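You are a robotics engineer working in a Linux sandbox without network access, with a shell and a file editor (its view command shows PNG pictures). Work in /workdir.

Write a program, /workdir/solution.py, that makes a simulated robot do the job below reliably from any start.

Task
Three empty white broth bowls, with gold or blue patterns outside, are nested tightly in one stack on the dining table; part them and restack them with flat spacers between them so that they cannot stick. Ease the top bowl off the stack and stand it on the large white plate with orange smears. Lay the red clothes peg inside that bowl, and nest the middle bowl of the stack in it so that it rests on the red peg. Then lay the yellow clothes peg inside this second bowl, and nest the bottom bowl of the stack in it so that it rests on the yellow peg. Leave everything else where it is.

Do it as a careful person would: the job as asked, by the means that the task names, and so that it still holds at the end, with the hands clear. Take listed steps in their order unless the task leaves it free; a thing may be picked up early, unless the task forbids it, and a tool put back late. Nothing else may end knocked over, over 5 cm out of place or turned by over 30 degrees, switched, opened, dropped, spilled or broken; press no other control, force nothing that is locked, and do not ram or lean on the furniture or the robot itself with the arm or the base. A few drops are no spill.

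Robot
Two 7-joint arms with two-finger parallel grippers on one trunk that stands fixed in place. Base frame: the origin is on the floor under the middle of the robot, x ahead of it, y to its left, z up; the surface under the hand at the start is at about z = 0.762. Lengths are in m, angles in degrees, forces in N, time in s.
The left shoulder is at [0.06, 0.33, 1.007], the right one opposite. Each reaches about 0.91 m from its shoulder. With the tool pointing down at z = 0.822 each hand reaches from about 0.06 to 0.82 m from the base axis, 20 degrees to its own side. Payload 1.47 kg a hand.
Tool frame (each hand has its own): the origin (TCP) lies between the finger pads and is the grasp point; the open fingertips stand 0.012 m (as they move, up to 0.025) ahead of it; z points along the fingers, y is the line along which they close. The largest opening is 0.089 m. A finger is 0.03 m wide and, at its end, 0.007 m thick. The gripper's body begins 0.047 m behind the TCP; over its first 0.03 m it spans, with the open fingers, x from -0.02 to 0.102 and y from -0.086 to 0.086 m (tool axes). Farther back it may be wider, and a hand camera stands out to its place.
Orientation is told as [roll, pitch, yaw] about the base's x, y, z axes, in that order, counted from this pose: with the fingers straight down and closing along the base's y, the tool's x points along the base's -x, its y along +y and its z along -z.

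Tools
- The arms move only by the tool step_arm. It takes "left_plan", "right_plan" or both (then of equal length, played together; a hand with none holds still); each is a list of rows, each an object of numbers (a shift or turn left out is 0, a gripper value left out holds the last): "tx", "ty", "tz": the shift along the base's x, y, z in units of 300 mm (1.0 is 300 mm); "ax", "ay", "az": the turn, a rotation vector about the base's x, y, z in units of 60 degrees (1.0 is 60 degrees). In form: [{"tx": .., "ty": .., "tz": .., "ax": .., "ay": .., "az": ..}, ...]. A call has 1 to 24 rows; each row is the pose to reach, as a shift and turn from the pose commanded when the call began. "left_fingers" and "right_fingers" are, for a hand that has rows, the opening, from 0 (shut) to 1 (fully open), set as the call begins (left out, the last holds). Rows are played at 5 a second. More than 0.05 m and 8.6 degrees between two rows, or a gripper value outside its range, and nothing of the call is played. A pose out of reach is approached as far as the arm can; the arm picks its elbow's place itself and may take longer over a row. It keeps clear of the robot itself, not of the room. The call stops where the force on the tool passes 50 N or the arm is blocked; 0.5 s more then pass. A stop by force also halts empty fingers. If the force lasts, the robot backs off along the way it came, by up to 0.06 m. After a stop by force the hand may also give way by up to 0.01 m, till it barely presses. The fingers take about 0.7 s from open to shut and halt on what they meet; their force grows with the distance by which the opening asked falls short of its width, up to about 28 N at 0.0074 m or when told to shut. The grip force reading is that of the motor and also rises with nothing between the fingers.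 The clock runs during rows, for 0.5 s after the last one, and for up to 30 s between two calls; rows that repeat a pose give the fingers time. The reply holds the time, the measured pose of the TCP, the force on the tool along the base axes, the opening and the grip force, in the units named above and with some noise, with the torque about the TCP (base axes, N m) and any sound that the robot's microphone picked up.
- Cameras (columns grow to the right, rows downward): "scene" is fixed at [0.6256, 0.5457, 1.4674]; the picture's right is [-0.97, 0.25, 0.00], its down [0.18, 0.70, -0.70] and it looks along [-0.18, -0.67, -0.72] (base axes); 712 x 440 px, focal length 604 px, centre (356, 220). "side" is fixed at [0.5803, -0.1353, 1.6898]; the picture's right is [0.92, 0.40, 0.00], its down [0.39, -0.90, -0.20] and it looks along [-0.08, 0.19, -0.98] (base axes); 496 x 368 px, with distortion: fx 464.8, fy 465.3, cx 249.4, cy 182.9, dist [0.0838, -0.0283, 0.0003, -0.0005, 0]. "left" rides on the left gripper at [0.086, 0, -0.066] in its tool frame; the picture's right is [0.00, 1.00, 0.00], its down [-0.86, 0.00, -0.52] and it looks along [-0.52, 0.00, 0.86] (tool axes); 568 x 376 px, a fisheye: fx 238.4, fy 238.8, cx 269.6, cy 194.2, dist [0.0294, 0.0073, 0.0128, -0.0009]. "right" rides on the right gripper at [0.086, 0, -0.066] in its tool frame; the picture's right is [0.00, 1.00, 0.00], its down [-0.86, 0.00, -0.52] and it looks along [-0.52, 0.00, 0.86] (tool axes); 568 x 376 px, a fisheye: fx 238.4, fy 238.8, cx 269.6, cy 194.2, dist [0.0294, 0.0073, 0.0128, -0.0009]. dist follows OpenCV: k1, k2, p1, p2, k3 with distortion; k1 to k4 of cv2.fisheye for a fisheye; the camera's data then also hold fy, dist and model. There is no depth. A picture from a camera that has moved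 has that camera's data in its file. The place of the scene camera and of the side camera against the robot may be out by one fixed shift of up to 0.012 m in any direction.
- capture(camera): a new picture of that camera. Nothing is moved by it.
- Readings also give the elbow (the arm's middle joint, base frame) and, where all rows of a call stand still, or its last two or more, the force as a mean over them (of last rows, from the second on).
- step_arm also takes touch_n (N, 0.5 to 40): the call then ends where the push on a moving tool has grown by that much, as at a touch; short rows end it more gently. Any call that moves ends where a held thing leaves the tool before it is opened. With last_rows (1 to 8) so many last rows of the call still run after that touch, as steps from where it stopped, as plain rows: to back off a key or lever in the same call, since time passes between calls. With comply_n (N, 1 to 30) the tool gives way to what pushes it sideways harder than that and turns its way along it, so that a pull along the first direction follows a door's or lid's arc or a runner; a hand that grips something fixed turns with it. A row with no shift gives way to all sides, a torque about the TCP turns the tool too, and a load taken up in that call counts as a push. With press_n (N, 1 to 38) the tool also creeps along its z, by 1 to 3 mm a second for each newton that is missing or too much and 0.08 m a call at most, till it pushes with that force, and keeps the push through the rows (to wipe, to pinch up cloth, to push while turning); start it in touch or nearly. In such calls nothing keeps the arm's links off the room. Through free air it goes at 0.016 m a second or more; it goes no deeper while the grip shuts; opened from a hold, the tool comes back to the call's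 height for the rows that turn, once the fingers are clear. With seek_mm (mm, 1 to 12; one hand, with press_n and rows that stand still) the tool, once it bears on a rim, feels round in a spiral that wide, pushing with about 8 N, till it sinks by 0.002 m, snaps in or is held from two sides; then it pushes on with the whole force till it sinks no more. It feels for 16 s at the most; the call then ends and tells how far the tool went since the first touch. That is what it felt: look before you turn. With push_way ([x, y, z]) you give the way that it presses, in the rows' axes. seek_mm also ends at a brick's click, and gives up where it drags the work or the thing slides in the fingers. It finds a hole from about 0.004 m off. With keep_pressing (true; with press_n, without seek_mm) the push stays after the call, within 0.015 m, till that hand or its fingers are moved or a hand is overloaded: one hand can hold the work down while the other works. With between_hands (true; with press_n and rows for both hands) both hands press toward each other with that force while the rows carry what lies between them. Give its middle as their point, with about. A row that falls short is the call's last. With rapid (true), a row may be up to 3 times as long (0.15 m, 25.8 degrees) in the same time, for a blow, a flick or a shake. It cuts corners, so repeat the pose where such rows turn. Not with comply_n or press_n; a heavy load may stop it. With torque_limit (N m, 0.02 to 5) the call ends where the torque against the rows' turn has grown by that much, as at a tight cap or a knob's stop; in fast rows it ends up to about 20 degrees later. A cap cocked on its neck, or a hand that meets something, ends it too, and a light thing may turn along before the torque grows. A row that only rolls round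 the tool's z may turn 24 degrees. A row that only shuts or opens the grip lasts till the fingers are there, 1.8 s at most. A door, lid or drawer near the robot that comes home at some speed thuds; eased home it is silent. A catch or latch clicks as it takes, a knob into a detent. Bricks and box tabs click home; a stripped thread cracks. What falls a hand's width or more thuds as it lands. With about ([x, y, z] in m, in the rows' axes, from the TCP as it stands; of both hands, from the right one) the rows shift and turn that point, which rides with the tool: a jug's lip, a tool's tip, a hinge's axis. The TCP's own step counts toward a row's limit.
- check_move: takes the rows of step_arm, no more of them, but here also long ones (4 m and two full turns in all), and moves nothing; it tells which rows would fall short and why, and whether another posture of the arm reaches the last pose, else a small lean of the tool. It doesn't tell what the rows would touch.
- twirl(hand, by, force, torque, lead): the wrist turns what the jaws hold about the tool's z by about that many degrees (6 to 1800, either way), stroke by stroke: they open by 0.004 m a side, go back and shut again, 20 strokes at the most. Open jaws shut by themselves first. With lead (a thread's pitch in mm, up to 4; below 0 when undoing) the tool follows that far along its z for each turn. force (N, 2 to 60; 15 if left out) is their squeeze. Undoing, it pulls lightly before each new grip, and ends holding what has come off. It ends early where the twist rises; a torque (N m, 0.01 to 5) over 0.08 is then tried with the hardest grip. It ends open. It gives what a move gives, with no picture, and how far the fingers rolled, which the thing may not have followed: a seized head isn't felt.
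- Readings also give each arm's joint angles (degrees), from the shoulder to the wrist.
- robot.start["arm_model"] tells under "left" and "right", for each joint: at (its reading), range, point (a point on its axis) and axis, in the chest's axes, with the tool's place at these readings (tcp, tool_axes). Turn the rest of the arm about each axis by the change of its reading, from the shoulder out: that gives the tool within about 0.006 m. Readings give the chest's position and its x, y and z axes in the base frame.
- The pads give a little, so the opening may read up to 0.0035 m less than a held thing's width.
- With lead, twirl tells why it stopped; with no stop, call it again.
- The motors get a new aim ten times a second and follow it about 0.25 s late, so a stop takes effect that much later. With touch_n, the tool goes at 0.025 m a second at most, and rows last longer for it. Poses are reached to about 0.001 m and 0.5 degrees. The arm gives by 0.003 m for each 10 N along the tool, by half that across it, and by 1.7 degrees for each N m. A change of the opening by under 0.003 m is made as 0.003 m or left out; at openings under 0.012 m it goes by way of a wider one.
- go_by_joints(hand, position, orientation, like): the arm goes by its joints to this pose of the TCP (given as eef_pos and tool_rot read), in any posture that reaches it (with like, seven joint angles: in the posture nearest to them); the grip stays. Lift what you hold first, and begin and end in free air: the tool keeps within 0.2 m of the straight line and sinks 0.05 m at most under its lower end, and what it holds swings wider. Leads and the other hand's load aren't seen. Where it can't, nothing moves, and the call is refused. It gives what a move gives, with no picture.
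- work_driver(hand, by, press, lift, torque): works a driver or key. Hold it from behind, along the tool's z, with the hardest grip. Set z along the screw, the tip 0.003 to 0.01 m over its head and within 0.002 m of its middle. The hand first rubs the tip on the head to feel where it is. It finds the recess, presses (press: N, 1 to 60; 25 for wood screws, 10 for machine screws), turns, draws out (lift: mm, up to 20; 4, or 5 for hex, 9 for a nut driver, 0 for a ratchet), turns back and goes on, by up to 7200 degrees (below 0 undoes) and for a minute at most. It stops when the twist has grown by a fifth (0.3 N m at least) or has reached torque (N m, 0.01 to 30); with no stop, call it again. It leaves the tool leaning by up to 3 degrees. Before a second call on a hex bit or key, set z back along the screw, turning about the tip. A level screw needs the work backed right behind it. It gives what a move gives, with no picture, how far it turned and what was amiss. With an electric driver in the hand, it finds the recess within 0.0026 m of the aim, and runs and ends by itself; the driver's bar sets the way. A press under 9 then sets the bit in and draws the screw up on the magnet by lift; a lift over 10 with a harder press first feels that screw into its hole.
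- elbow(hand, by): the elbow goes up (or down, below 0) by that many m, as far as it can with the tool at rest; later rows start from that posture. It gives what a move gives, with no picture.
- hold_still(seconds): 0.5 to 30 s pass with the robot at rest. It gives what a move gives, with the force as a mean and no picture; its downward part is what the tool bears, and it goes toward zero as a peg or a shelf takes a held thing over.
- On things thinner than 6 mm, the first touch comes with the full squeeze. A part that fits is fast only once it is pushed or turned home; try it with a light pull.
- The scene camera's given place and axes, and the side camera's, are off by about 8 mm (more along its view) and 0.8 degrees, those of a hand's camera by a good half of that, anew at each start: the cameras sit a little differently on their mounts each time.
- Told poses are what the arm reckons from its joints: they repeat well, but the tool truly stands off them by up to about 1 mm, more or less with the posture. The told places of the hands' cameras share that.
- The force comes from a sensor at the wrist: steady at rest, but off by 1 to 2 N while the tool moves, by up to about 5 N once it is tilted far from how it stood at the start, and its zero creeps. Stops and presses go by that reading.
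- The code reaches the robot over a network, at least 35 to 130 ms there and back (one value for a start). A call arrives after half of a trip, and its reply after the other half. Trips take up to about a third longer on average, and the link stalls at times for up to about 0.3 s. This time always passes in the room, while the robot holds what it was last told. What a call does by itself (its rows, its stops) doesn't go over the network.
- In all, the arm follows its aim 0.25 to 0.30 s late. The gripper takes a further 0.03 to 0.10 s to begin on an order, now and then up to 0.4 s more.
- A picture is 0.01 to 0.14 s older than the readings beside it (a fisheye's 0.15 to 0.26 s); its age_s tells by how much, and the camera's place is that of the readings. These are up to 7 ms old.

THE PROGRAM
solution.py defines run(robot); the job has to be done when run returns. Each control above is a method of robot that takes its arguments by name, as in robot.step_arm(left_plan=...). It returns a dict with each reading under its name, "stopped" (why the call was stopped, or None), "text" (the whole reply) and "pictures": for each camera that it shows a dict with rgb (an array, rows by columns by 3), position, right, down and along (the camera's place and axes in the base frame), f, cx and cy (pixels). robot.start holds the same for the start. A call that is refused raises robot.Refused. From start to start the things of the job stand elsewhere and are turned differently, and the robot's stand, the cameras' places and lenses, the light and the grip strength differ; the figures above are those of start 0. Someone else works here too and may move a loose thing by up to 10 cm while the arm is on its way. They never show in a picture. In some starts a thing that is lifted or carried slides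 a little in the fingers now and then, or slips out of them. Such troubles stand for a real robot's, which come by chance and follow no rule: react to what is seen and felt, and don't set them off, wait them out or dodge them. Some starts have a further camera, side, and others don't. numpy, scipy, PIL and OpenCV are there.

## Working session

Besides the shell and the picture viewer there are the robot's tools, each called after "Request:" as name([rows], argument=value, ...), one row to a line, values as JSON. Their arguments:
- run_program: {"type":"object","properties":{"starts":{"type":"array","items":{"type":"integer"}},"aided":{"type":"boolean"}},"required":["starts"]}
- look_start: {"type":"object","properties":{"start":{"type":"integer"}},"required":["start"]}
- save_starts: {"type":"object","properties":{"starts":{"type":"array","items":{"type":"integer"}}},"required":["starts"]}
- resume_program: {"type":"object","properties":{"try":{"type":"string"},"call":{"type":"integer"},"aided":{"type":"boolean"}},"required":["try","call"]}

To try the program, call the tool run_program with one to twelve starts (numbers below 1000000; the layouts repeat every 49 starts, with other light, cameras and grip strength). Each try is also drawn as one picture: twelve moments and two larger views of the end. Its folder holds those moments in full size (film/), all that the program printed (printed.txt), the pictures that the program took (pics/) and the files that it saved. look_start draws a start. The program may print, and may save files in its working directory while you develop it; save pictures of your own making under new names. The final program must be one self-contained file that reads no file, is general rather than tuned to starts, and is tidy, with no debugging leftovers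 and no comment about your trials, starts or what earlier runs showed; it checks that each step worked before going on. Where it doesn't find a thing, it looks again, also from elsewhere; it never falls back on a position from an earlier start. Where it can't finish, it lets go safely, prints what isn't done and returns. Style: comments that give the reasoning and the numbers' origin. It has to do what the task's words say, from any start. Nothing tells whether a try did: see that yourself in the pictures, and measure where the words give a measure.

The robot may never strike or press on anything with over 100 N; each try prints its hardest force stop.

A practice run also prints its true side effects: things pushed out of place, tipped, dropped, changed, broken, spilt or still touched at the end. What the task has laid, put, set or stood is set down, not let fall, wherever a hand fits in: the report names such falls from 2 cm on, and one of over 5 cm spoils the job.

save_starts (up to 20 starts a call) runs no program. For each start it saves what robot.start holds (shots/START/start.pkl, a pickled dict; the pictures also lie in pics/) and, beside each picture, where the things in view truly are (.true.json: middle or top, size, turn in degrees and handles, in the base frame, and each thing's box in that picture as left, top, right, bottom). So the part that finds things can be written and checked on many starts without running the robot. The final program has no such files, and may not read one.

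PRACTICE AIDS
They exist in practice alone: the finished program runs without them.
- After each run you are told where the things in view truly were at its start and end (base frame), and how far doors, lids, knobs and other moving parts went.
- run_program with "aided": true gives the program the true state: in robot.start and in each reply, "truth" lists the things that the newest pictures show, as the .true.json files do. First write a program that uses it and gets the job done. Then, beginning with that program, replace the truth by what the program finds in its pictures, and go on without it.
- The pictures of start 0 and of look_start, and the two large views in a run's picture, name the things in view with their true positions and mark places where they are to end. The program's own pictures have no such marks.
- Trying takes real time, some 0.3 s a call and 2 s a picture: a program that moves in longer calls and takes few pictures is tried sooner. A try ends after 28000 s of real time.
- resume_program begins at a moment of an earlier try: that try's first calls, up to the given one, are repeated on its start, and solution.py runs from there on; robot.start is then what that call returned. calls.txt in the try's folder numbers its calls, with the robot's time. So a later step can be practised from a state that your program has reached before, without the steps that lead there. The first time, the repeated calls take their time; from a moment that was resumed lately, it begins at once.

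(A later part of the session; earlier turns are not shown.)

Request:
run_program(starts=[5,9,11,12,14,16,17,23,24,26,29,30], aided=true)

```text
start 5: the program ran to its end; ended at 778 s after 392 calls; force stops 0; side effects: kese gold tipped; kese gold was dropped, not set down; picture: runs/021_start5/film.png
truly, at the start (base frame, m): broth bowl middle [0.59, -0.12, 0.821], turned -90.0 degrees; plate middle [0.61, 0.105, 0.771], turned -90.0 degrees; clothes peg middle [0.857, 0.218, 0.766], turned -13.0 degrees; broth bowl middle [0.59, -0.12, 0.81], turned -90.0 degrees; clothes peg middle [0.472, 0.043, 0.766], turned 16.0 degrees; broth bowl middle [0.59, -0.12, 0.798], turned -90.0 degrees; remote power button middle [0.586, -0.28, 0.781], slid to -0.0 (shut 0.0, open 0.002); remote channel button middle [0.605, -0.316, 0.781], slid to -0.0 (shut 0.0, open 0.002); remote control middle [0.615, -0.335, 0.77], turned 28.0 degrees; remote number one button middle [0.62, -0.348, 0.781], slid to -0.0 (shut 0.0, open 0.002); saucer middle [0.735, -0.035, 0.771], turned -90.0 degrees; mug middle [0.753, 0.207, 0.815], turned -80.0 degrees; teaspoon middle [0.78, -0.119, 0.765], turned -20.0 degrees
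truly, at the end (base frame, m): broth bowl middle [0.603, 0.075, 0.815], turned -87.0 degrees; plate middle [0.61, 0.105, 0.771], turned -90.0 degrees; clothes peg middle [0.599, 0.07, 0.791], turned 77.0 degrees; broth bowl middle [0.599, 0.031, 0.829], turned -90.0 degrees; clothes peg middle [0.472, 0.043, 0.766], turned 16.0 degrees; broth bowl middle [0.594, -0.119, 0.798], turned -95.0 degrees; remote channel button middle [0.605, -0.316, 0.781], slid to -0.0 (shut 0.0, open 0.002); remote number one button middle [0.62, -0.348, 0.781], slid to -0.0 (shut 0.0, open 0.002); remote power button middle [0.586, -0.28, 0.781], slid to -0.0 (shut 0.0, open 0.002); remote number two button middle [0.63, -0.367, 0.781], slid to -0.0 (shut 0.0, open 0.002); remote number three button middle [0.64, -0.385, 0.781], slid to -0.0 (shut 0.0, open 0.002); remote control middle [0.615, -0.335, 0.77], turned 28.0 degrees; mug middle [0.753, 0.207, 0.815], turned -80.0 degrees
truly, parts that move: remote power button slides from 0 (shut) to 2 (open) mm: -0 at the start, -0 to -0 on the way, -0 at the end; remote channel button slides from 0 (shut) to 2 (open) mm: -0 at the start, -0 to -0 on the way, -0 at the end; remote number one button slides from 0 (shut) to 2 (open) mm: -0 at the start, -0 to -0 on the way, -0 at the end; remote number two button slides from 0 (shut) to 2 (open) mm: -0 at the start, -0 to -0 on the way, -0 at the end; remote number three button slides from 0 (shut) to 2 (open) mm: -0 at the start, -0 to -0 on the way, -0 at the end
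While trying to stand the top bowl on the plate: dropped on purpose.
While trying to nest the middle bowl on the red peg: dropped on purpose.
While trying to nest the middle bowl on the red peg: not all bowls are in sight.
While trying to nest the middle bowl on the red peg: not all bowls are in sight.
While trying to nest the middle bowl on the red peg: not all bowls are in sight.
While trying to nest the middle bowl on the red peg: not all bowls are in sight.
Not done: nest the middle bowl on the red peg; lay the yellow peg in the second bowl; nest the bottom bowl on the yellow peg.

start 9: the program ran to its end; ended at 633 s after 346 calls; force stops 0; side effects: kese gold tipped; picture: runs/021_start9/film.png
truly, at the start (base frame, m): broth bowl middle [0.59, -0.12, 0.821], turned -90.0 degrees; plate middle [0.61, 0.105, 0.771], turned -90.0 degrees; clothes peg middle [0.797, 0.1, 0.766], turned 92.0 degrees; broth bowl middle [0.59, -0.12, 0.81], turned -90.0 degrees; clothes peg middle [0.48, 0.01, 0.766], turned -90.0 degrees; broth bowl middle [0.59, -0.12, 0.798], turned -90.0 degrees; remote power button middle [0.586, -0.28, 0.781], slid to -0.0 (shut 0.0, open 0.002); remote channel button middle [0.605, -0.316, 0.781], slid to -0.0 (shut 0.0, open 0.002); remote control middle [0.615, -0.335, 0.77], turned 28.0 degrees; remote number one button middle [0.62, -0.348, 0.781], slid to -0.0 (shut 0.0, open 0.002); mug middle [0.753, 0.207, 0.815], turned -80.0 degrees; remote number two button middle [0.63, -0.367, 0.781], slid to -0.0 (shut 0.0, open 0.002); remote number three button middle [0.639, -0.386, 0.781], slid to -0.0 (shut 0.0, open 0.002); saucer middle [0.735, -0.035, 0.771], turned -90.0 degrees
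truly, at the end (base frame, m): broth bowl middle [0.616, 0.074, 0.816], turned -58.0 degrees; plate middle [0.61, 0.105, 0.771], turned -90.0 degrees; clothes peg middle [0.614, 0.064, 0.789], turned 116.0 degrees; broth bowl middle [0.618, 0.025, 0.828], turned -96.0 degrees; clothes peg middle [0.48, 0.01, 0.766], turned -90.0 degrees; broth bowl middle [0.589, -0.121, 0.798], turned -89.0 degrees; remote channel button middle [0.605, -0.316, 0.781], slid to -0.0 (shut 0.0, open 0.002); remote number one button middle [0.62, -0.348, 0.781], slid to -0.0 (shut 0.0, open 0.002); remote power button middle [0.586, -0.28, 0.781], slid to -0.0 (shut 0.0, open 0.002); remote number two button middle [0.63, -0.367, 0.781], slid to -0.0 (shut 0.0, open 0.002); remote number three button middle [0.639, -0.386, 0.781], slid to -0.0 (shut 0.0, open 0.002); remote control middle [0.615, -0.335, 0.77], turned 28.0 degrees; mug middle [0.753, 0.207, 0.815], turned -80.0 degrees
truly, parts that move: remote power button slides from 0 (shut) to 2 (open) mm: -0 at the start, -0 to -0 on the way, -0 at the end; remote channel button slides from 0 (shut) to 2 (open) mm: -0 at the start, -0 to -0 on the way, -0 at the end; remote number one button slides from 0 (shut) to 2 (open) mm: -0 at the start, -0 to -0 on the way, -0 at the end; remote number two button slides from 0 (shut) to 2 (open) mm: -0 at the start, -0 to -0 on the way, -0 at the end; remote number three button slides from 0 (shut) to 2 (open) mm: -0 at the start, -0 to -0 on the way, -0 at the end
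While trying to stand the top bowl on the plate: dropped on purpose.
While trying to nest the middle bowl on the red peg: dropped on purpose.
While trying to nest the middle bowl on the red peg: not all bowls are in sight.
While trying to nest the middle bowl on the red peg: not all bowls are in sight.
While trying to nest the middle bowl on the red peg: not all bowls are in sight.
While trying to nest the middle bowl on the red peg: not all bowls are in sight.
Not done: nest the middle bowl on the red peg; lay the yellow peg in the second bowl; nest the bottom bowl on the yellow peg.

start 11: the program ran to its end; ended at 837 s after 462 calls; force stops 0; side effects: none; picture: runs/021_start11/film.png
truly, at the start (base frame, m): broth bowl middle [0.54, -0.12, 0.821], turned -90.0 degrees; plate middle [0.56, 0.105, 0.771], turned -90.0 degrees; clothes peg middle [0.814, 0.214, 0.766], turned 36.0 degrees; broth bowl middle [0.54, -0.12, 0.81], turned -90.0 degrees; clothes peg middle [0.43, 0.01, 0.766], turned -90.0 degrees; broth bowl middle [0.54, -0.12, 0.798], turned -90.0 degrees; mug middle [0.703, 0.207, 0.815], turned -80.0 degrees; remote power button middle [0.536, -0.28, 0.781], slid to -0.0 (shut 0.0, open 0.002); remote channel button middle [0.555, -0.316, 0.781], slid to -0.0 (shut 0.0, open 0.002); remote number one button middle [0.57, -0.348, 0.781], slid to -0.0 (shut 0.0, open 0.002); remote control middle [0.565, -0.335, 0.77], turned 28.0 degrees; saucer middle [0.685, -0.035, 0.771], turned -90.0 degrees; remote number two button middle [0.58, -0.367, 0.781], slid to -0.0 (shut 0.0, open 0.002); remote number three button middle [0.589, -0.386, 0.781], slid to -0.0 (shut 0.0, open 0.002); teaspoon middle [0.73, -0.119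, 0.765], turned -20.0 degrees
truly, at the end (base frame, m): broth bowl middle [0.555, 0.148, 0.802], turned -62.0 degrees; plate middle [0.558, 0.115, 0.771], turned -88.0 degrees; clothes peg middle [0.556, 0.148, 0.784], turned 64.0 degrees; broth bowl middle [0.556, 0.15, 0.825], turned -72.0 degrees; clothes peg middle [0.555, 0.15, 0.806], turned -90.0 degrees; broth bowl middle [0.555, 0.15, 0.847], turned -75.0 degrees; remote number one button middle [0.57, -0.348, 0.781], slid to -0.0 (shut 0.0, open 0.002); remote channel button middle [0.555, -0.316, 0.781], slid to -0.0 (shut 0.0, open 0.002); remote number two button middle [0.58, -0.367, 0.781], slid to -0.0 (shut 0.0, open 0.002); remote number three button middle [0.589, -0.386, 0.781], slid to -0.0 (shut 0.0, open 0.002); remote power button middle [0.536, -0.28, 0.781], slid to -0.0 (shut 0.0, open 0.002); remote control middle [0.565, -0.335, 0.77], turned 28.0 degrees; mug middle [0.703, 0.207, 0.815], turned -80.0 degrees
truly, parts that move: remote power button slides from 0 (shut) to 2 (open) mm: -0 at the start, -0 to -0 on the way, -0 at the end; remote channel button slides from 0 (shut) to 2 (open) mm: -0 at the start, -0 to -0 on the way, -0 at the end; remote number one button slides from 0 (shut) to 2 (open) mm: -0 at the start, -0 to -0 on the way, -0 at the end; remote number two button slides from 0 (shut) to 2 (open) mm: -0 at the start, -0 to -0 on the way, -0 at the end; remote number three button slides from 0 (shut) to 2 (open) mm: -0 at the start, -0 to -0 on the way, -0 at the end
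While trying to stand the top bowl on the plate: dropped on purpose.
While trying to nest the middle bowl on the red peg: dropped on purpose.
While trying to nest the middle bowl on the red peg: the fingers didn't shut on one rim.
While trying to nest the bottom bowl on the yellow peg: dropped on purpose.
Done: the three bowls stand on the plate with a peg between each pair.

start 12: the program ran to its end; ended at 994 s after 526 calls; force stops 0; side effects: none; picture: runs/021_start12/film.png
truly, at the start (base frame, m): broth bowl middle [0.59, -0.12, 0.821], turned -90.0 degrees; plate middle [0.61, 0.105, 0.771], turned -90.0 degrees; clothes peg middle [0.781, 0.088, 0.766], turned -157.0 degrees; broth bowl middle [0.59, -0.12, 0.81], turned -90.0 degrees; clothes peg middle [0.47, -0.033, 0.766], turned 134.0 degrees; broth bowl middle [0.59, -0.12, 0.798], turned -90.0 degrees; remote power button middle [0.586, -0.28, 0.781], slid to -0.0 (shut 0.0, open 0.002); remote channel button middle [0.605, -0.316, 0.781], slid to -0.0 (shut 0.0, open 0.002); remote number one button middle [0.62, -0.348, 0.781], slid to -0.0 (shut 0.0, open 0.002); remote control middle [0.615, -0.335, 0.77], turned 28.0 degrees; remote number two button middle [0.63, -0.367, 0.781], slid to -0.0 (shut 0.0, open 0.002); remote number three button middle [0.639, -0.386, 0.781], slid to -0.0 (shut 0.0, open 0.002); teaspoon middle [0.78, -0.119, 0.765], turned -20.0 degrees; saucer middle [0.735, -0.035, 0.771], turned -90.0 degrees; mug middle [0.753, 0.207, 0.815], turned -80.0 degrees
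truly, at the end (base frame, m): broth bowl middle [0.614, 0.122, 0.802], turned -87.0 degrees; plate middle [0.61, 0.106, 0.771], turned -90.0 degrees; clothes peg middle [0.616, 0.125, 0.782], turned 148.0 degrees; broth bowl middle [0.613, 0.125, 0.823], turned -84.0 degrees; clothes peg middle [0.611, 0.125, 0.803], turned 118.0 degrees; broth bowl middle [0.609, 0.12, 0.844], turned -58.0 degrees; remote channel button middle [0.605, -0.316, 0.781], slid to -0.0 (shut 0.0, open 0.002); remote number one button middle [0.62, -0.348, 0.781], slid to -0.0 (shut 0.0, open 0.002); remote power button middle [0.586, -0.28, 0.781], slid to -0.0 (shut 0.0, open 0.002); remote number two button middle [0.63, -0.367, 0.781], slid to -0.0 (shut 0.0, open 0.002); remote number three button middle [0.639, -0.386, 0.781], slid to -0.0 (shut 0.0, open 0.002); remote control middle [0.615, -0.335, 0.77], turned 28.0 degrees; mug middle [0.753, 0.207, 0.815], turned -80.0 degrees
truly, parts that move: remote power button slides from 0 (shut) to 2 (open) mm: -0 at the start, -0 to -0 on the way, -0 at the end; remote channel button slides from 0 (shut) to 2 (open) mm: -0 at the start, -0 to -0 on the way, -0 at the end; remote number one button slides from 0 (shut) to 2 (open) mm: -0 at the start, -0 to -0 on the way, -0 at the end; remote number two button slides from 0 (shut) to 2 (open) mm: -0 at the start, -0 to -0 on the way, -0 at the end; remote number three button slides from 0 (shut) to 2 (open) mm: -0 at the start, -0 to -0 on the way, -0 at the end
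While trying to stand the top bowl on the plate: dropped on purpose.
While trying to nest the middle bowl on the red peg: dropped on purpose.
While trying to nest the bottom bowl on the yellow peg: dropped on purpose.
While trying to nest the bottom bowl on the yellow peg: the load slipped out of the fingers.
Done: the three bowls stand on the plate with a peg between each pair.

start 14: the program ran to its end; ended at 1706 s after 916 calls; force stops 0; side effects: none; picture: runs/021_start14/film.png
truly, at the start (base frame, m): broth bowl middle [0.59, -0.12, 0.821], turned -90.0 degrees; plate middle [0.61, 0.105, 0.771], turned -90.0 degrees; clothes peg middle [0.87, 0.251, 0.766], turned 81.0 degrees; broth bowl middle [0.59, -0.12, 0.81], turned -90.0 degrees; clothes peg middle [0.477, -0.014, 0.766], turned -20.0 degrees; broth bowl middle [0.59, -0.12, 0.798], turned -90.0 degrees; mug middle [0.753, 0.207, 0.815], turned -80.0 degrees; remote power button middle [0.586, -0.28, 0.781], slid to -0.0 (shut 0.0, open 0.002); remote channel button middle [0.605, -0.316, 0.781], slid to -0.0 (shut 0.0, open 0.002); saucer middle [0.735, -0.035, 0.771], turned -90.0 degrees; remote control middle [0.615, -0.335, 0.77], turned 28.0 degrees; remote number one button middle [0.62, -0.348, 0.781], slid to -0.0 (shut 0.0, open 0.002)
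truly, at the end (base frame, m): broth bowl middle [0.609, 0.102, 0.802], turned -84.0 degrees; plate middle [0.61, 0.105, 0.771], turned -90.0 degrees; clothes peg middle [0.613, 0.102, 0.782], turned 82.0 degrees; broth bowl middle [0.612, 0.105, 0.824], turned -83.0 degrees; clothes peg middle [0.611, 0.109, 0.803], turned -84.0 degrees; broth bowl middle [0.606, 0.106, 0.844], turned -130.0 degrees; remote channel button middle [0.605, -0.316, 0.781], slid to -0.0 (shut 0.0, open 0.002); remote number one button middle [0.62, -0.348, 0.781], slid to -0.0 (shut 0.0, open 0.002); remote power button middle [0.586, -0.28, 0.781], slid to -0.0 (shut 0.0, open 0.002); remote number two button middle [0.63, -0.367, 0.781], slid to -0.0 (shut 0.0, open 0.002); remote number three button middle [0.639, -0.386, 0.781], slid to -0.0 (shut 0.0, open 0.002); remote control middle [0.615, -0.335, 0.77], turned 28.0 degrees; mug middle [0.753, 0.207, 0.815], turned -80.0 degrees
truly, parts that move: remote power button slides from 0 (shut) to 2 (open) mm: -0 at the start, -0 to -0 on the way, -0 at the end; remote channel button slides from 0 (shut) to 2 (open) mm: -0 at the start, -0 to -0 on the way, -0 at the end; remote number one button slides from 0 (shut) to 2 (open) mm: -0 at the start, -0 to -0 on the way, -0 at the end; remote number two button slides from 0 (shut) to 2 (open) mm: -0 at the start, -0 to -0 on the way, -0 at the end; remote number three button slides from 0 (shut) to 2 (open) mm: -0 at the start, -0 to -0 on the way, -0 at the end
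While trying to stand the top bowl on the plate: dropped on purpose.
While trying to stand the top bowl on the plate: the right hand didn't get where it was sent (stopped in row 2 (right hand): the force on the tool changed by as much as was asked; the commanded pose now lies on the row's line, as far along as the tool got).
While trying to stand the top bowl on the plate: the right hand didn't get where it was sent (stopped in row 2 (right hand): the force on the tool changed by as much as was asked; the commanded pose now lies on the row's line, as far along as the tool got).
While trying to stand the top bowl on the plate: the right hand didn't get where it was sent (stopped in row 2 (right hand): the force on the tool changed by as much as was asked; the commanded pose now lies on the row's line, as far along as the tool got).
While trying to nest the middle bowl on the red peg: dropped on purpose.
While trying to nest the middle bowl on the red peg: the load slipped out of the fingers.
While trying to nest the bottom bowl on the yellow peg: dropped on purpose.
While trying to nest the bottom bowl on the yellow peg: the load slipped out of the fingers.
Done: the three bowls stand on the plate with a peg between each pair.

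start 16: the program ran to its end; ended at 931 s after 530 calls; force stops 0; side effects: none; picture: runs/021_start16/film.png
truly, at the start (base frame, m): broth bowl middle [0.59, -0.07, 0.821], turned -90.0 degrees; plate middle [0.61, 0.155, 0.771], turned -90.0 degrees; clothes peg middle [0.891, 0.291, 0.766], turned 154.0 degrees; broth bowl middle [0.59, -0.07, 0.81], turned -90.0 degrees; clothes peg middle [0.48, 0.06, 0.766], turned -90.0 degrees; broth bowl middle [0.59, -0.07, 0.798], turned -90.0 degrees; remote power button middle [0.586, -0.23, 0.781], slid to -0.0 (shut 0.0, open 0.002); remote channel button middle [0.605, -0.266, 0.781], slid to -0.0 (shut 0.0, open 0.002); remote control middle [0.615, -0.285, 0.77], turned 28.0 degrees; remote number one button middle [0.62, -0.298, 0.781], slid to -0.0 (shut 0.0, open 0.002); remote number two button middle [0.63, -0.317, 0.781], slid to -0.0 (shut 0.0, open 0.002); saucer middle [0.735, 0.015, 0.771], turned -90.0 degrees; teaspoon middle [0.78, -0.069, 0.765], turned -20.0 degrees; mug middle [0.753, 0.257, 0.815], turned -80.0 degrees
truly, at the end (base frame, m): broth bowl middle [0.614, 0.178, 0.802], turned -86.0 degrees; plate middle [0.61, 0.155, 0.771], turned -90.0 degrees; clothes peg middle [0.614, 0.179, 0.784], turned 152.0 degrees; broth bowl middle [0.615, 0.178, 0.825], turned -56.0 degrees; clothes peg middle [0.615, 0.177, 0.806], turned -121.0 degrees; broth bowl middle [0.616, 0.178, 0.847], turned -125.0 degrees; remote number one button middle [0.62, -0.298, 0.781], slid to -0.0 (shut 0.0, open 0.002); remote number two button middle [0.63, -0.317, 0.781], slid to -0.0 (shut 0.0, open 0.002); remote number three button middle [0.639, -0.336, 0.781], slid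 to -0.0 (shut 0.0, open 0.002); remote channel button middle [0.605, -0.266, 0.781], slid to -0.0 (shut 0.0, open 0.002); remote control middle [0.615, -0.285, 0.77], turned 28.0 degrees; mug middle [0.753, 0.257, 0.815], turned -80.0 degrees
truly, parts that move: remote power button slides from 0 (shut) to 2 (open) mm: -0 at the start, -0 to -0 on the way, -0 at the end; remote channel button slides from 0 (shut) to 2 (open) mm: -0 at the start, -0 to -0 on the way, -0 at the end; remote number one button slides from 0 (shut) to 2 (open) mm: -0 at the start, -0 to -0 on the way, -0 at the end; remote number two button slides from 0 (shut) to 2 (open) mm: -0 at the start, -0 to -0 on the way, -0 at the end; remote number three button slides from 0 (shut) to 2 (open) mm: -0 at the start, -0 to -0 on the way, -0 at the end
While trying to stand the top bowl on the plate: dropped on purpose.
While trying to nest the middle bowl on the red peg: dropped on purpose.
While trying to nest the middle bowl on the red peg: the bowl's seat is no longer where it was seen.
While trying to nest the bottom bowl on the yellow peg: dropped on purpose.
Done: the three bowls stand on the plate with a peg between each pair.

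start 17: the program ran to its end; ended at 674 s after 358 calls; force stops 0; side effects: kese gold tipped; picture: runs/021_start17/film.png
truly, at the start (base frame, m): broth bowl middle [0.54, -0.12, 0.821], turned -90.0 degrees; plate middle [0.56, 0.105, 0.771], turned -90.0 degrees; clothes peg middle [0.786, 0.252, 0.766], turned 162.0 degrees; broth bowl middle [0.54, -0.12, 0.81], turned -90.0 degrees; clothes peg middle [0.424, 0.057, 0.766], turned 143.0 degrees; broth bowl middle [0.54, -0.12, 0.798], turned -90.0 degrees; remote power button middle [0.536, -0.28, 0.781], slid to -0.0 (shut 0.0, open 0.002); remote channel button middle [0.555, -0.316, 0.781], slid to -0.0 (shut 0.0, open 0.002); remote control middle [0.565, -0.335, 0.77], turned 28.0 degrees; remote number one button middle [0.57, -0.348, 0.781], slid to -0.0 (shut 0.0, open 0.002); mug middle [0.703, 0.207, 0.815], turned -80.0 degrees; remote number two button middle [0.58, -0.367, 0.781], slid to -0.0 (shut 0.0, open 0.002); saucer middle [0.685, -0.035, 0.771], turned -90.0 degrees; remote number three button middle [0.589, -0.386, 0.781], slid to -0.0 (shut 0.0, open 0.002); teaspoon middle [0.73, -0.119, 0.765], turned -20.0 degrees
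truly, at the end (base frame, m): broth bowl middle [0.554, 0.075, 0.815], turned -88.0 degrees; plate middle [0.56, 0.105, 0.771], turned -90.0 degrees; clothes peg middle [0.548, 0.073, 0.792], turned -164.0 degrees; broth bowl middle [0.548, 0.027, 0.83], turned -96.0 degrees; clothes peg middle [0.424, 0.057, 0.766], turned 143.0 degrees; broth bowl middle [0.539, -0.125, 0.798], turned -97.0 degrees; remote number one button middle [0.57, -0.348, 0.781], slid to -0.0 (shut 0.0, open 0.002); remote channel button middle [0.555, -0.316, 0.781], slid to -0.0 (shut 0.0, open 0.002); remote number two button middle [0.58, -0.367, 0.781], slid to -0.0 (shut 0.0, open 0.002); remote number three button middle [0.589, -0.386, 0.781], slid to -0.0 (shut 0.0, open 0.002); remote power button middle [0.536, -0.28, 0.781], slid to -0.0 (shut 0.0, open 0.002); remote control middle [0.565, -0.335, 0.77], turned 28.0 degrees; mug middle [0.703, 0.207, 0.815], turned -80.0 degrees
truly, parts that move: remote power button slides from 0 (shut) to 2 (open) mm: -0 at the start, -0 to -0 on the way, -0 at the end; remote channel button slides from 0 (shut) to 2 (open) mm: -0 at the start, -0 to -0 on the way, -0 at the end; remote number one button slides from 0 (shut) to 2 (open) mm: -0 at the start, -0 to -0 on the way, -0 at the end; remote number two button slides from 0 (shut) to 2 (open) mm: -0 at the start, -0 to -0 on the way, -0 at the end; remote number three button slides from 0 (shut) to 2 (open) mm: -0 at the start, -0 to -0 on the way, -0 at the end
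While trying to stand the top bowl on the plate: dropped on purpose.
While trying to nest the middle bowl on the red peg: dropped on purpose.
While trying to nest the middle bowl on the red peg: not all bowls are in sight.
While trying to nest the middle bowl on the red peg: not all bowls are in sight.
While trying to nest the middle bowl on the red peg: not all bowls are in sight.
While trying to nest the middle bowl on the red peg: not all bowls are in sight.
Not done: nest the middle bowl on the red peg; lay the yellow peg in the second bowl; nest the bottom bowl on the yellow peg.

start 23: the program ran to its end; ended at 820 s after 419 calls; force stops 0; side effects: kese gold tipped; picture: runs/021_start23/film.png
truly, at the start (base frame, m): broth bowl middle [0.59, -0.07, 0.821], turned -90.0 degrees; plate middle [0.61, 0.155, 0.771], turned -90.0 degrees; clothes peg middle [0.92, 0.281, 0.766], turned 61.0 degrees; broth bowl middle [0.59, -0.07, 0.81], turned -90.0 degrees; clothes peg middle [0.478, 0.018, 0.766], turned -152.0 degrees; broth bowl middle [0.59, -0.07, 0.798], turned -90.0 degrees; remote power button middle [0.586, -0.23, 0.781], slid to -0.0 (shut 0.0, open 0.002); remote channel button middle [0.605, -0.266, 0.781], slid to -0.0 (shut 0.0, open 0.002); remote control middle [0.615, -0.285, 0.77], turned 28.0 degrees; remote number one button middle [0.62, -0.298, 0.781], slid to -0.0 (shut 0.0, open 0.002); remote number two button middle [0.63, -0.317, 0.781], slid to -0.0 (shut 0.0, open 0.002); saucer middle [0.735, 0.015, 0.771], turned -90.0 degrees; mug middle [0.753, 0.257, 0.815], turned -80.0 degrees; teaspoon middle [0.78, -0.069, 0.765], turned -20.0 degrees
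truly, at the end (base frame, m): broth bowl middle [0.617, 0.123, 0.815], turned -103.0 degrees; plate middle [0.61, 0.155, 0.771], turned -90.0 degrees; clothes peg middle [0.612, 0.118, 0.79], turned 112.0 degrees; broth bowl middle [0.613, 0.079, 0.829], turned -89.0 degrees; clothes peg middle [0.478, 0.018, 0.766], turned -152.0 degrees; broth bowl middle [0.586, -0.071, 0.798], turned -85.0 degrees; remote number one button middle [0.62, -0.298, 0.781], slid to -0.0 (shut 0.0, open 0.002); remote number two button middle [0.63, -0.317, 0.781], slid to -0.0 (shut 0.0, open 0.002); remote number three button middle [0.639, -0.336, 0.781], slid to -0.0 (shut 0.0, open 0.002); remote channel button middle [0.605, -0.266, 0.781], slid to -0.0 (shut 0.0, open 0.002); remote power button middle [0.586, -0.23, 0.781], slid to -0.0 (shut 0.0, open 0.002); remote control middle [0.615, -0.285, 0.77], turned 28.0 degrees; mug middle [0.753, 0.257, 0.815], turned -80.0 degrees
truly, parts that move: remote power button slides from 0 (shut) to 2 (open) mm: -0 at the start, -0 to -0 on the way, -0 at the end; remote channel button slides from 0 (shut) to 2 (open) mm: -0 at the start, -0 to -0 on the way, -0 at the end; remote number one button slides from 0 (shut) to 2 (open) mm: -0 at the start, -0 to -0 on the way, -0 at the end; remote number two button slides from 0 (shut) to 2 (open) mm: -0 at the start, -0 to -0 on the way, -0 at the end; remote number three button slides from 0 (shut) to 2 (open) mm: -0 at the start, -0 to -0 on the way, -0 at the end
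While trying to stand the top bowl on the plate: dropped on purpose.
While trying to stand the top bowl on the plate: the fingers didn't shut on one rim.
While trying to nest the middle bowl on the red peg: dropped on purpose.
While trying to nest the middle bowl on the red peg: not all bowls are in sight.
While trying to nest the middle bowl on the red peg: not all bowls are in sight.
While trying to nest the middle bowl on the red peg: not all bowls are in sight.
While trying to nest the middle bowl on the red peg: not all bowls are in sight.
Not done: nest the middle bowl on the red peg; lay the yellow peg in the second bowl; nest the bottom bowl on the yellow peg.

start 24: the program ran to its end; ended at 284 s after 165 calls; force stops 0; side effects: kese gold was dropped, not set down; picture: runs/021_start24/film.png
truly, at the start (base frame, m): broth bowl middle [0.59, -0.12, 0.821], turned -90.0 degrees; plate middle [0.61, 0.105, 0.771], turned -90.0 degrees; clothes peg middle [0.906, 0.268, 0.766], turned 18.0 degrees; broth bowl middle [0.59, -0.12, 0.81], turned -90.0 degrees; clothes peg middle [0.48, 0.01, 0.766], turned -90.0 degrees; broth bowl middle [0.59, -0.12, 0.798], turned -90.0 degrees; remote power button middle [0.586, -0.28, 0.781], slid to -0.0 (shut 0.0, open 0.002); remote channel button middle [0.605, -0.316, 0.781], slid to -0.0 (shut 0.0, open 0.002); remote control middle [0.615, -0.335, 0.77], turned 28.0 degrees; remote number one button middle [0.62, -0.348, 0.781], slid to -0.0 (shut 0.0, open 0.002); remote number two button middle [0.63, -0.367, 0.781], slid to -0.0 (shut 0.0, open 0.002); remote number three button middle [0.639, -0.386, 0.781], slid to -0.0 (shut 0.0, open 0.002); saucer middle [0.735, -0.035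, 0.771], turned -90.0 degrees; mug middle [0.753, 0.207, 0.815], turned -80.0 degrees; teaspoon middle [0.78, -0.119, 0.765], turned -20.0 degrees
truly, at the end (base frame, m): broth bowl middle [0.61, 0.058, 0.807], turned -92.0 degrees; plate middle [0.61, 0.105, 0.771], turned -90.0 degrees; clothes peg middle [0.906, 0.268, 0.766], turned 18.0 degrees; broth bowl middle [0.59, -0.119, 0.81], turned -90.0 degrees; clothes peg middle [0.48, 0.01, 0.766], turned -90.0 degrees; broth bowl middle [0.59, -0.119, 0.798], turned -90.0 degrees; remote channel button middle [0.605, -0.316, 0.781], slid to -0.0 (shut 0.0, open 0.002); remote number one button middle [0.62, -0.348, 0.781], slid to -0.0 (shut 0.0, open 0.002); remote power button middle [0.586, -0.28, 0.781], slid to -0.0 (shut 0.0, open 0.002); remote number two button middle [0.63, -0.367, 0.781], slid to -0.0 (shut 0.0, open 0.002); remote number three button middle [0.639, -0.386, 0.781], slid to -0.0 (shut 0.0, open 0.002); remote control middle [0.615, -0.335, 0.77], turned 28.0 degrees; mug middle [0.753, 0.207, 0.815], turned -80.0 degrees
truly, parts that move: remote power button slides from 0 (shut) to 2 (open) mm: -0 at the start, -0 to -0 on the way, -0 at the end; remote channel button slides from 0 (shut) to 2 (open) mm: -0 at the start, -0 to -0 on the way, -0 at the end; remote number one button slides from 0 (shut) to 2 (open) mm: -0 at the start, -0 to -0 on the way, -0 at the end; remote number two button slides from 0 (shut) to 2 (open) mm: -0 at the start, -0 to -0 on the way, -0 at the end; remote number three button slides from 0 (shut) to 2 (open) mm: -0 at the start, -0 to -0 on the way, -0 at the end
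While trying to stand the top bowl on the plate: dropped on purpose.
While trying to stand the top bowl on the plate: the bowl is no longer where it was seen.
While trying to stand the top bowl on the plate: the bowl is no longer where it was seen.
While trying to stand the top bowl on the plate: the bowl is no longer where it was seen.
While trying to stand the top bowl on the plate: the bowl is no longer where it was seen.
Not done: stand the top bowl on the plate; lay the red peg in the first bowl; nest the middle bowl on the red peg; lay the yellow peg in the second bowl; nest the bottom bowl on the yellow peg.

start 26: the program ran to its end; ended at 862 s after 528 calls; force stops 0; side effects: none; picture: runs/021_start26/film.png
truly, at the start (base frame, m): broth bowl middle [0.54, -0.12, 0.821], turned -90.0 degrees; plate middle [0.56, 0.105, 0.771], turned -90.0 degrees; clothes peg middle [0.796, 0.225, 0.766], turned 39.0 degrees; broth bowl middle [0.54, -0.12, 0.81], turned -90.0 degrees; clothes peg middle [0.43, 0.01, 0.766], turned -90.0 degrees; broth bowl middle [0.54, -0.12, 0.798], turned -90.0 degrees; remote power button middle [0.536, -0.28, 0.781], slid to -0.0 (shut 0.0, open 0.002); remote channel button middle [0.555, -0.316, 0.781], slid to -0.0 (shut 0.0, open 0.002); mug middle [0.703, 0.207, 0.815], turned -80.0 degrees; remote number one button middle [0.57, -0.348, 0.781], slid to -0.0 (shut 0.0, open 0.002); remote control middle [0.565, -0.335, 0.77], turned 28.0 degrees; remote number two button middle [0.58, -0.367, 0.781], slid to -0.0 (shut 0.0, open 0.002); remote number three button middle [0.589, -0.386, 0.781], slid to -0.0 (shut 0.0, open 0.002); saucer middle [0.685, -0.035, 0.771], turned -90.0 degrees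; teaspoon middle [0.73, -0.119, 0.765], turned -20.0 degrees
truly, at the end (base frame, m): broth bowl middle [0.559, 0.103, 0.802], turned -88.0 degrees; plate middle [0.56, 0.105, 0.771], turned -90.0 degrees; clothes peg middle [0.559, 0.104, 0.783], turned 19.0 degrees; broth bowl middle [0.561, 0.101, 0.824], turned -88.0 degrees; clothes peg middle [0.562, 0.1, 0.805], turned -98.0 degrees; broth bowl middle [0.563, 0.098, 0.846], turned -54.0 degrees; remote number one button middle [0.57, -0.348, 0.781], slid to -0.0 (shut 0.0, open 0.002); remote channel button middle [0.555, -0.316, 0.781], slid to -0.0 (shut 0.0, open 0.002); remote number two button middle [0.58, -0.367, 0.781], slid to -0.0 (shut 0.0, open 0.002); remote number three button middle [0.589, -0.386, 0.781], slid to -0.0 (shut 0.0, open 0.002); remote power button middle [0.536, -0.28, 0.781], slid to -0.0 (shut 0.0, open 0.002); remote control middle [0.565, -0.335, 0.77], turned 28.0 degrees; mug middle [0.703, 0.207, 0.815], turned -80.0 degrees
truly, parts that move: remote power button slides from 0 (shut) to 2 (open) mm: -0 at the start, -0 to -0 on the way, -0 at the end; remote channel button slides from 0 (shut) to 2 (open) mm: -0 at the start, -0 to -0 on the way, -0 at the end; remote number one button slides from 0 (shut) to 2 (open) mm: -0 at the start, -0 to -0 on the way, -0 at the end; remote number two button slides from 0 (shut) to 2 (open) mm: -0 at the start, -0 to -0 on the way, -0 at the end; remote number three button slides from 0 (shut) to 2 (open) mm: -0 at the start, -0 to -0 on the way, -0 at the end
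While trying to stand the top bowl on the plate: dropped on purpose.
While trying to nest the middle bowl on the red peg: dropped on purpose.
While trying to nest the bottom bowl on the yellow peg: dropped on purpose.
Done: the three bowls stand on the plate with a peg between each pair.

start 29: the program ran to its end; ended at 1416 s after 809 calls; force stops 0; side effects: used plate was pushed out of place; picture: runs/021_start29/film.png
truly, at the start (base frame, m): broth bowl middle [0.59, -0.07, 0.821], turned -90.0 degrees; plate middle [0.61, 0.155, 0.771], turned -90.0 degrees; clothes peg middle [0.855, 0.303, 0.766], turned -148.0 degrees; broth bowl middle [0.59, -0.07, 0.81], turned -90.0 degrees; clothes peg middle [0.48, 0.06, 0.766], turned -90.0 degrees; broth bowl middle [0.59, -0.07, 0.798], turned -90.0 degrees; remote power button middle [0.586, -0.23, 0.781], slid to -0.0 (shut 0.0, open 0.002); remote channel button middle [0.605, -0.266, 0.781], slid to -0.0 (shut 0.0, open 0.002); remote number one button middle [0.62, -0.298, 0.781], slid to -0.0 (shut 0.0, open 0.002); remote control middle [0.615, -0.285, 0.77], turned 28.0 degrees; remote number two button middle [0.63, -0.317, 0.781], slid to -0.0 (shut 0.0, open 0.002); remote number three button middle [0.639, -0.336, 0.781], slid to -0.0 (shut 0.0, open 0.002); mug middle [0.753, 0.257, 0.815], turned -80.0 degrees
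truly, at the end (base frame, m): broth bowl middle [0.61, 0.243, 0.802], turned -80.0 degrees; plate middle [0.604, 0.222, 0.771], turned -88.0 degrees; clothes peg middle [0.608, 0.245, 0.782], turned -148.0 degrees; broth bowl middle [0.612, 0.24, 0.847], turned -92.0 degrees; clothes peg middle [0.611, 0.245, 0.806], turned -54.0 degrees; broth bowl middle [0.61, 0.245, 0.825], turned -57.0 degrees; remote number one button middle [0.62, -0.298, 0.781], slid to -0.0 (shut 0.0, open 0.002); remote number two button middle [0.63, -0.317, 0.781], slid to -0.0 (shut 0.0, open 0.002); remote number three button middle [0.639, -0.336, 0.781], slid to -0.0 (shut 0.0, open 0.002); remote channel button middle [0.605, -0.266, 0.781], slid to -0.0 (shut 0.0, open 0.002); remote power button middle [0.586, -0.23, 0.781], slid to -0.0 (shut 0.0, open 0.002); remote control middle [0.615, -0.285, 0.77], turned 28.0 degrees; mug middle [0.753, 0.257, 0.815], turned -80.0 degrees
truly, parts that move: remote power button slides from 0 (shut) to 2 (open) mm: -0 at the start, -0 to -0 on the way, -0 at the end; remote channel button slides from 0 (shut) to 2 (open) mm: -0 at the start, -0 to -0 on the way, -0 at the end; remote number one button slides from 0 (shut) to 2 (open) mm: -0 at the start, -0 to -0 on the way, -0 at the end; remote number two button slides from 0 (shut) to 2 (open) mm: -0 at the start, -0 to -0 on the way, -0 at the end; remote number three button slides from 0 (shut) to 2 (open) mm: -0 at the start, -0 to -0 on the way, -0 at the end
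While trying to stand the top bowl on the plate: dropped on purpose.
While trying to stand the top bowl on the plate: the bowl's seat is no longer where it was seen.
While trying to nest the middle bowl on the red peg: dropped on purpose.
While trying to nest the bottom bowl on the yellow peg: dropped on purpose.
While trying to lay the red peg in the first bowl: the bowl is no longer where it was seen.
While trying to nest the middle bowl on the red peg: the fingers didn't shut on one rim.
While trying to nest the middle bowl on the red peg: the left hand didn't get where it was sent (stopped in row 2 (left hand): the force on the tool changed by as much as was asked; the commanded pose now lies on the row's line, as far along as the tool got).
Done: the three bowls stand on the plate with a peg between each pair.

start 30: the program ran to its end; ended at 727 s after 402 calls; force stops 0; side effects: none; picture: runs/021_start30/film.png
truly, at the start (base frame, m): broth bowl middle [0.59, -0.12, 0.821], turned -90.0 degrees; plate middle [0.61, 0.105, 0.771], turned -90.0 degrees; clothes peg middle [0.835, 0.146, 0.766], turned -6.0 degrees; broth bowl middle [0.59, -0.12, 0.81], turned -90.0 degrees; clothes peg middle [0.48, 0.01, 0.766], turned -90.0 degrees; broth bowl middle [0.59, -0.12, 0.798], turned -90.0 degrees; remote power button middle [0.586, -0.28, 0.781], slid to -0.0 (shut 0.0, open 0.002); remote channel button middle [0.605, -0.316, 0.781], slid to -0.0 (shut 0.0, open 0.002); remote control middle [0.615, -0.335, 0.77], turned 28.0 degrees; remote number one button middle [0.62, -0.348, 0.781], slid to -0.0 (shut 0.0, open 0.002); mug middle [0.753, 0.207, 0.815], turned -80.0 degrees; remote number two button middle [0.63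, -0.367, 0.781], slid to -0.0 (shut 0.0, open 0.002); remote number three button middle [0.639, -0.386, 0.781], slid to -0.0 (shut 0.0, open 0.002); saucer middle [0.735, -0.035, 0.771], turned -90.0 degrees; teaspoon middle [0.78, -0.119, 0.765], turned -20.0 degrees
truly, at the end (base frame, m): broth bowl middle [0.615, 0.121, 0.802], turned -119.0 degrees; plate middle [0.61, 0.105, 0.771], turned -90.0 degrees; clothes peg middle [0.613, 0.118, 0.784], turned -155.0 degrees; broth bowl middle [0.592, -0.028, 0.81], turned -116.0 degrees; clothes peg middle [0.48, 0.01, 0.766], turned -90.0 degrees; broth bowl middle [0.582, -0.086, 0.817], turned -132.0 degrees; remote channel button middle [0.605, -0.316, 0.781], slid to -0.0 (shut 0.0, open 0.002); remote number one button middle [0.62, -0.348, 0.781], slid to -0.0 (shut 0.0, open 0.002); remote power button middle [0.586, -0.28, 0.781], slid to -0.0 (shut 0.0, open 0.002); remote number two button middle [0.63, -0.367, 0.781], slid to -0.0 (shut 0.0, open 0.002); remote number three button middle [0.639, -0.386, 0.781], slid to -0.0 (shut 0.0, open 0.002); remote control middle [0.615, -0.335, 0.77], turned 28.0 degrees; mug middle [0.753, 0.207, 0.815], turned -80.0 degrees
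truly, parts that move: remote power button slides from 0 (shut) to 2 (open) mm: -0 at the start, -0 to -0 on the way, -0 at the end; remote channel button slides from 0 (shut) to 2 (open) mm: -0 at the start, -0 to -0 on the way, -0 at the end; remote number one button slides from 0 (shut) to 2 (open) mm: -0 at the start, -0 to -0 on the way, -0 at the end; remote number two button slides from 0 (shut) to 2 (open) mm: -0 at the start, -0 to -0 on the way, -0 at the end; remote number three button slides from 0 (shut) to 2 (open) mm: -0 at the start, -0 to -0 on the way, -0 at the end
While trying to stand the top bowl on the plate: dropped on purpose.
While trying to nest the middle bowl on the red peg: dropped on purpose.
While trying to nest the middle bowl on the red peg: the right hand didn't get where it was sent (stopped in row 1 (right hand): the force on the tool changed by as much as was asked; the commanded pose now lies on the row's line, as far along as the tool got).
While trying to nest the middle bowl on the red peg: the fingers didn't shut on one rim.
While trying to nest the middle bowl on the red peg: the load slipped out of the fingers.
While trying to nest the middle bowl on the red peg: the right hand didn't get where it was sent (stopped in row 5 (right hand): the force on the tool changed by as much as was asked; the commanded pose now lies on the row's line, as far along as the tool got).
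Not done: nest the middle bowl on the red peg; lay the yellow peg in the second bowl; nest the bottom bowl on the yellow peg.
```

```bash
cd /workdir && for s in 5 9 11 12 14 16 17 23 24 26 29 30; do echo "== $s"; grep -h "DROPPED" runs/021_start$s/log.txt | sed 's/ P\[.*//' | cut -c1-130; done; echo; for s in 5 17; do grep -h "SCENE" runs/021_start$s/log.txt | tail -2 | sed 's/ P\[.*//' | cut -c1-230; done
```

```text
== 5
  69 DROPPED share 0.80 B[609,53,808]t11y-92 B[591,-119,810]t0y-92 B[591,-119,798]t0y-91
 489 DROPPED share 0.60 B[603,75,815]t40y-87 B[599,31,829]t13y-90 B[594,-119,798]t0y-95
== 9
  64 DROPPED share 0.54 B[623,68,806]t6y-58 B[590,-121,810]t1y-90 B[590,-121,798]t0y-90
 348 DROPPED share 0.74 B[616,74,816]t41y-58 B[618,25,828]t16y-96 B[589,-121,798]t0y-89
== 11
  69 DROPPED share 0.35 B[568,101,802]t0y-80 B[539,-123,810]t1y-90 B[539,-123,798]t0y-90
 370 DROPPED share 0.43 B[561,140,802]t0y-59 B[596,1,821]t17y-80 B[536,-133,798]t0y-93
 723 DROPPED share 0.47 B[555,148,802]t0y-62 B[556,150,825]t3y-72 B[536,-28,799]t1y-65
== 12
  69 DROPPED share 0.29 B[591,-101,842]t40y-93 B[590,-123,810]t1y-90 B[590,-123,798]t0y-90
 412 DROPPED share 0.34 B[614,121,802]t0y-87 B[616,-27,812]t16y-87 B[604,-84,816]t61y-73
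 774 DROPPED share 0.43 B[614,121,802]t0y-87 B[612,126,824]t7y-83 B[602,-25,808]t20y-92
== 14
  66 DROPPED share 0.69 B[610,-41,824]t16y-90 B[605,-76,818]t48y-77 B[603,-85,811]t49y-77
 933 DROPPED share 0.87 B[614,104,802]t0y-88 B[612,102,826]t10y-88 B[612,-143,798]t0y-81
1379 DROPPED share 0.89 B[613,104,802]t0y-88 B[616,104,824]t7y-89 B[612,88,847]t15y-83
== 16
  62 DROPPED share 0.29 B[591,-53,842]t39y-93 B[589,-75,810]t1y-90 B[589,-75,798]t0y-90
 475 DROPPED share 0.34 B[614,170,802]t0y-86 B[618,23,812]t15y-87 B[605,-35,816]t61y-73
 821 DROPPED share 0.28 B[614,178,802]t0y-86 B[615,178,825]t1y-56 B[598,-23,798]t0y-110
== 17
  66 DROPPED share 0.23 B[540,-105,838]t30y-94 B[539,-125,810]t2y-92 B[539,-124,798]t0y-92
 391 DROPPED share 0.55 B[554,75,815]t40y-88 B[548,27,830]t19y-96 B[539,-125,798]t0y-97
== 23
  68 DROPPED share 0.42 B[591,81,826]t66y-115 B[589,-71,810]t2y-88 B[589,-70,798]t0y-89
 523 DROPPED share 0.69 B[617,123,815]t40y-103 B[613,79,829]t15y-89 B[586,-71,798]t0y-85
== 24
  69 DROPPED share 0.81 B[610,58,807]t9y-92 B[590,-119,810]t0y-90 B[590,-119,798]t0y-90
== 26
  65 DROPPED share 0.53 B[558,71,804]t3y-89 B[540,-121,810]t1y-90 B[540,-120,798]t0y-90
 396 DROPPED share 0.88 B[558,104,802]t0y-88 B[558,102,824]t1y-88 B[540,-121,798]t0y-90
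 681 DROPPED share 0.90 B[558,104,802]t0y-88 B[560,102,824]t1y-87 B[560,94,847]t3y-87
== 29
  67 DROPPED share 0.45 B[584,79,825]t66y-127 B[589,-75,812]t6y-90 B[589,-71,798]t0y-90
 435 DROPPED share 0.43 B[610,239,802]t0y-77 B[593,49,798]t0y-80 B[582,-105,798]t0y-79
 668 DROPPED share 0.68 B[610,240,802]t0y-77 B[612,250,826]t14y-91 B[586,85,807]t17y-56
== 30
  67 DROPPED share 0.31 B[616,94,802]t0y-122 B[590,-121,810]t1y-90 B[590,-121,798]t0y-90
 420 DROPPED share 0.90 B[611,103,802]t0y-122 B[610,99,824]t1y-85 B[588,-121,798]t0y-88

 751 SCENE #89+6 e[1.4,0.3,0.2]t0.1/0 plate None mug [752,224] 278 | B[603,75,815]t40y-87 B[599,31,829]t13y-90 B[594,-119,798]t0y-95
 778 SCENE #89+11 e[1.6,0.9,-0.3]t13.9/13 e[1.3,0.4,0.1]t0.1/0 plate e[1.7,0.1,0.5]t0.0/0 mug [751,224] 279 | B[603,75,815]t40y-87 B[599,31,829]t13y-90 B[594,-119,798]t0y-95
 650 SCENE #82+6 e[-0.6,-0.6,0.1]t0.3/0 plate e[0.1,-0.4,0.5]t0.0/0 mug [700,224] 279 | B[554,75,815]t40y-88 B[548,27,830]t19y-96 B[539,-125,798]t0y-97
 674 SCENE #82+11 e[-0.4,0.2,-0.6]t18.8/19 e[-0.5,-0.4,-0.0]t0.3/0 plate e[0.1,-0.4,0.5]t0.0/0 mug [700,225] 279 | B[554,75,815]t40y-88 B[548,27,830]t19y-96 B[539,-125,798]t0y-97
```

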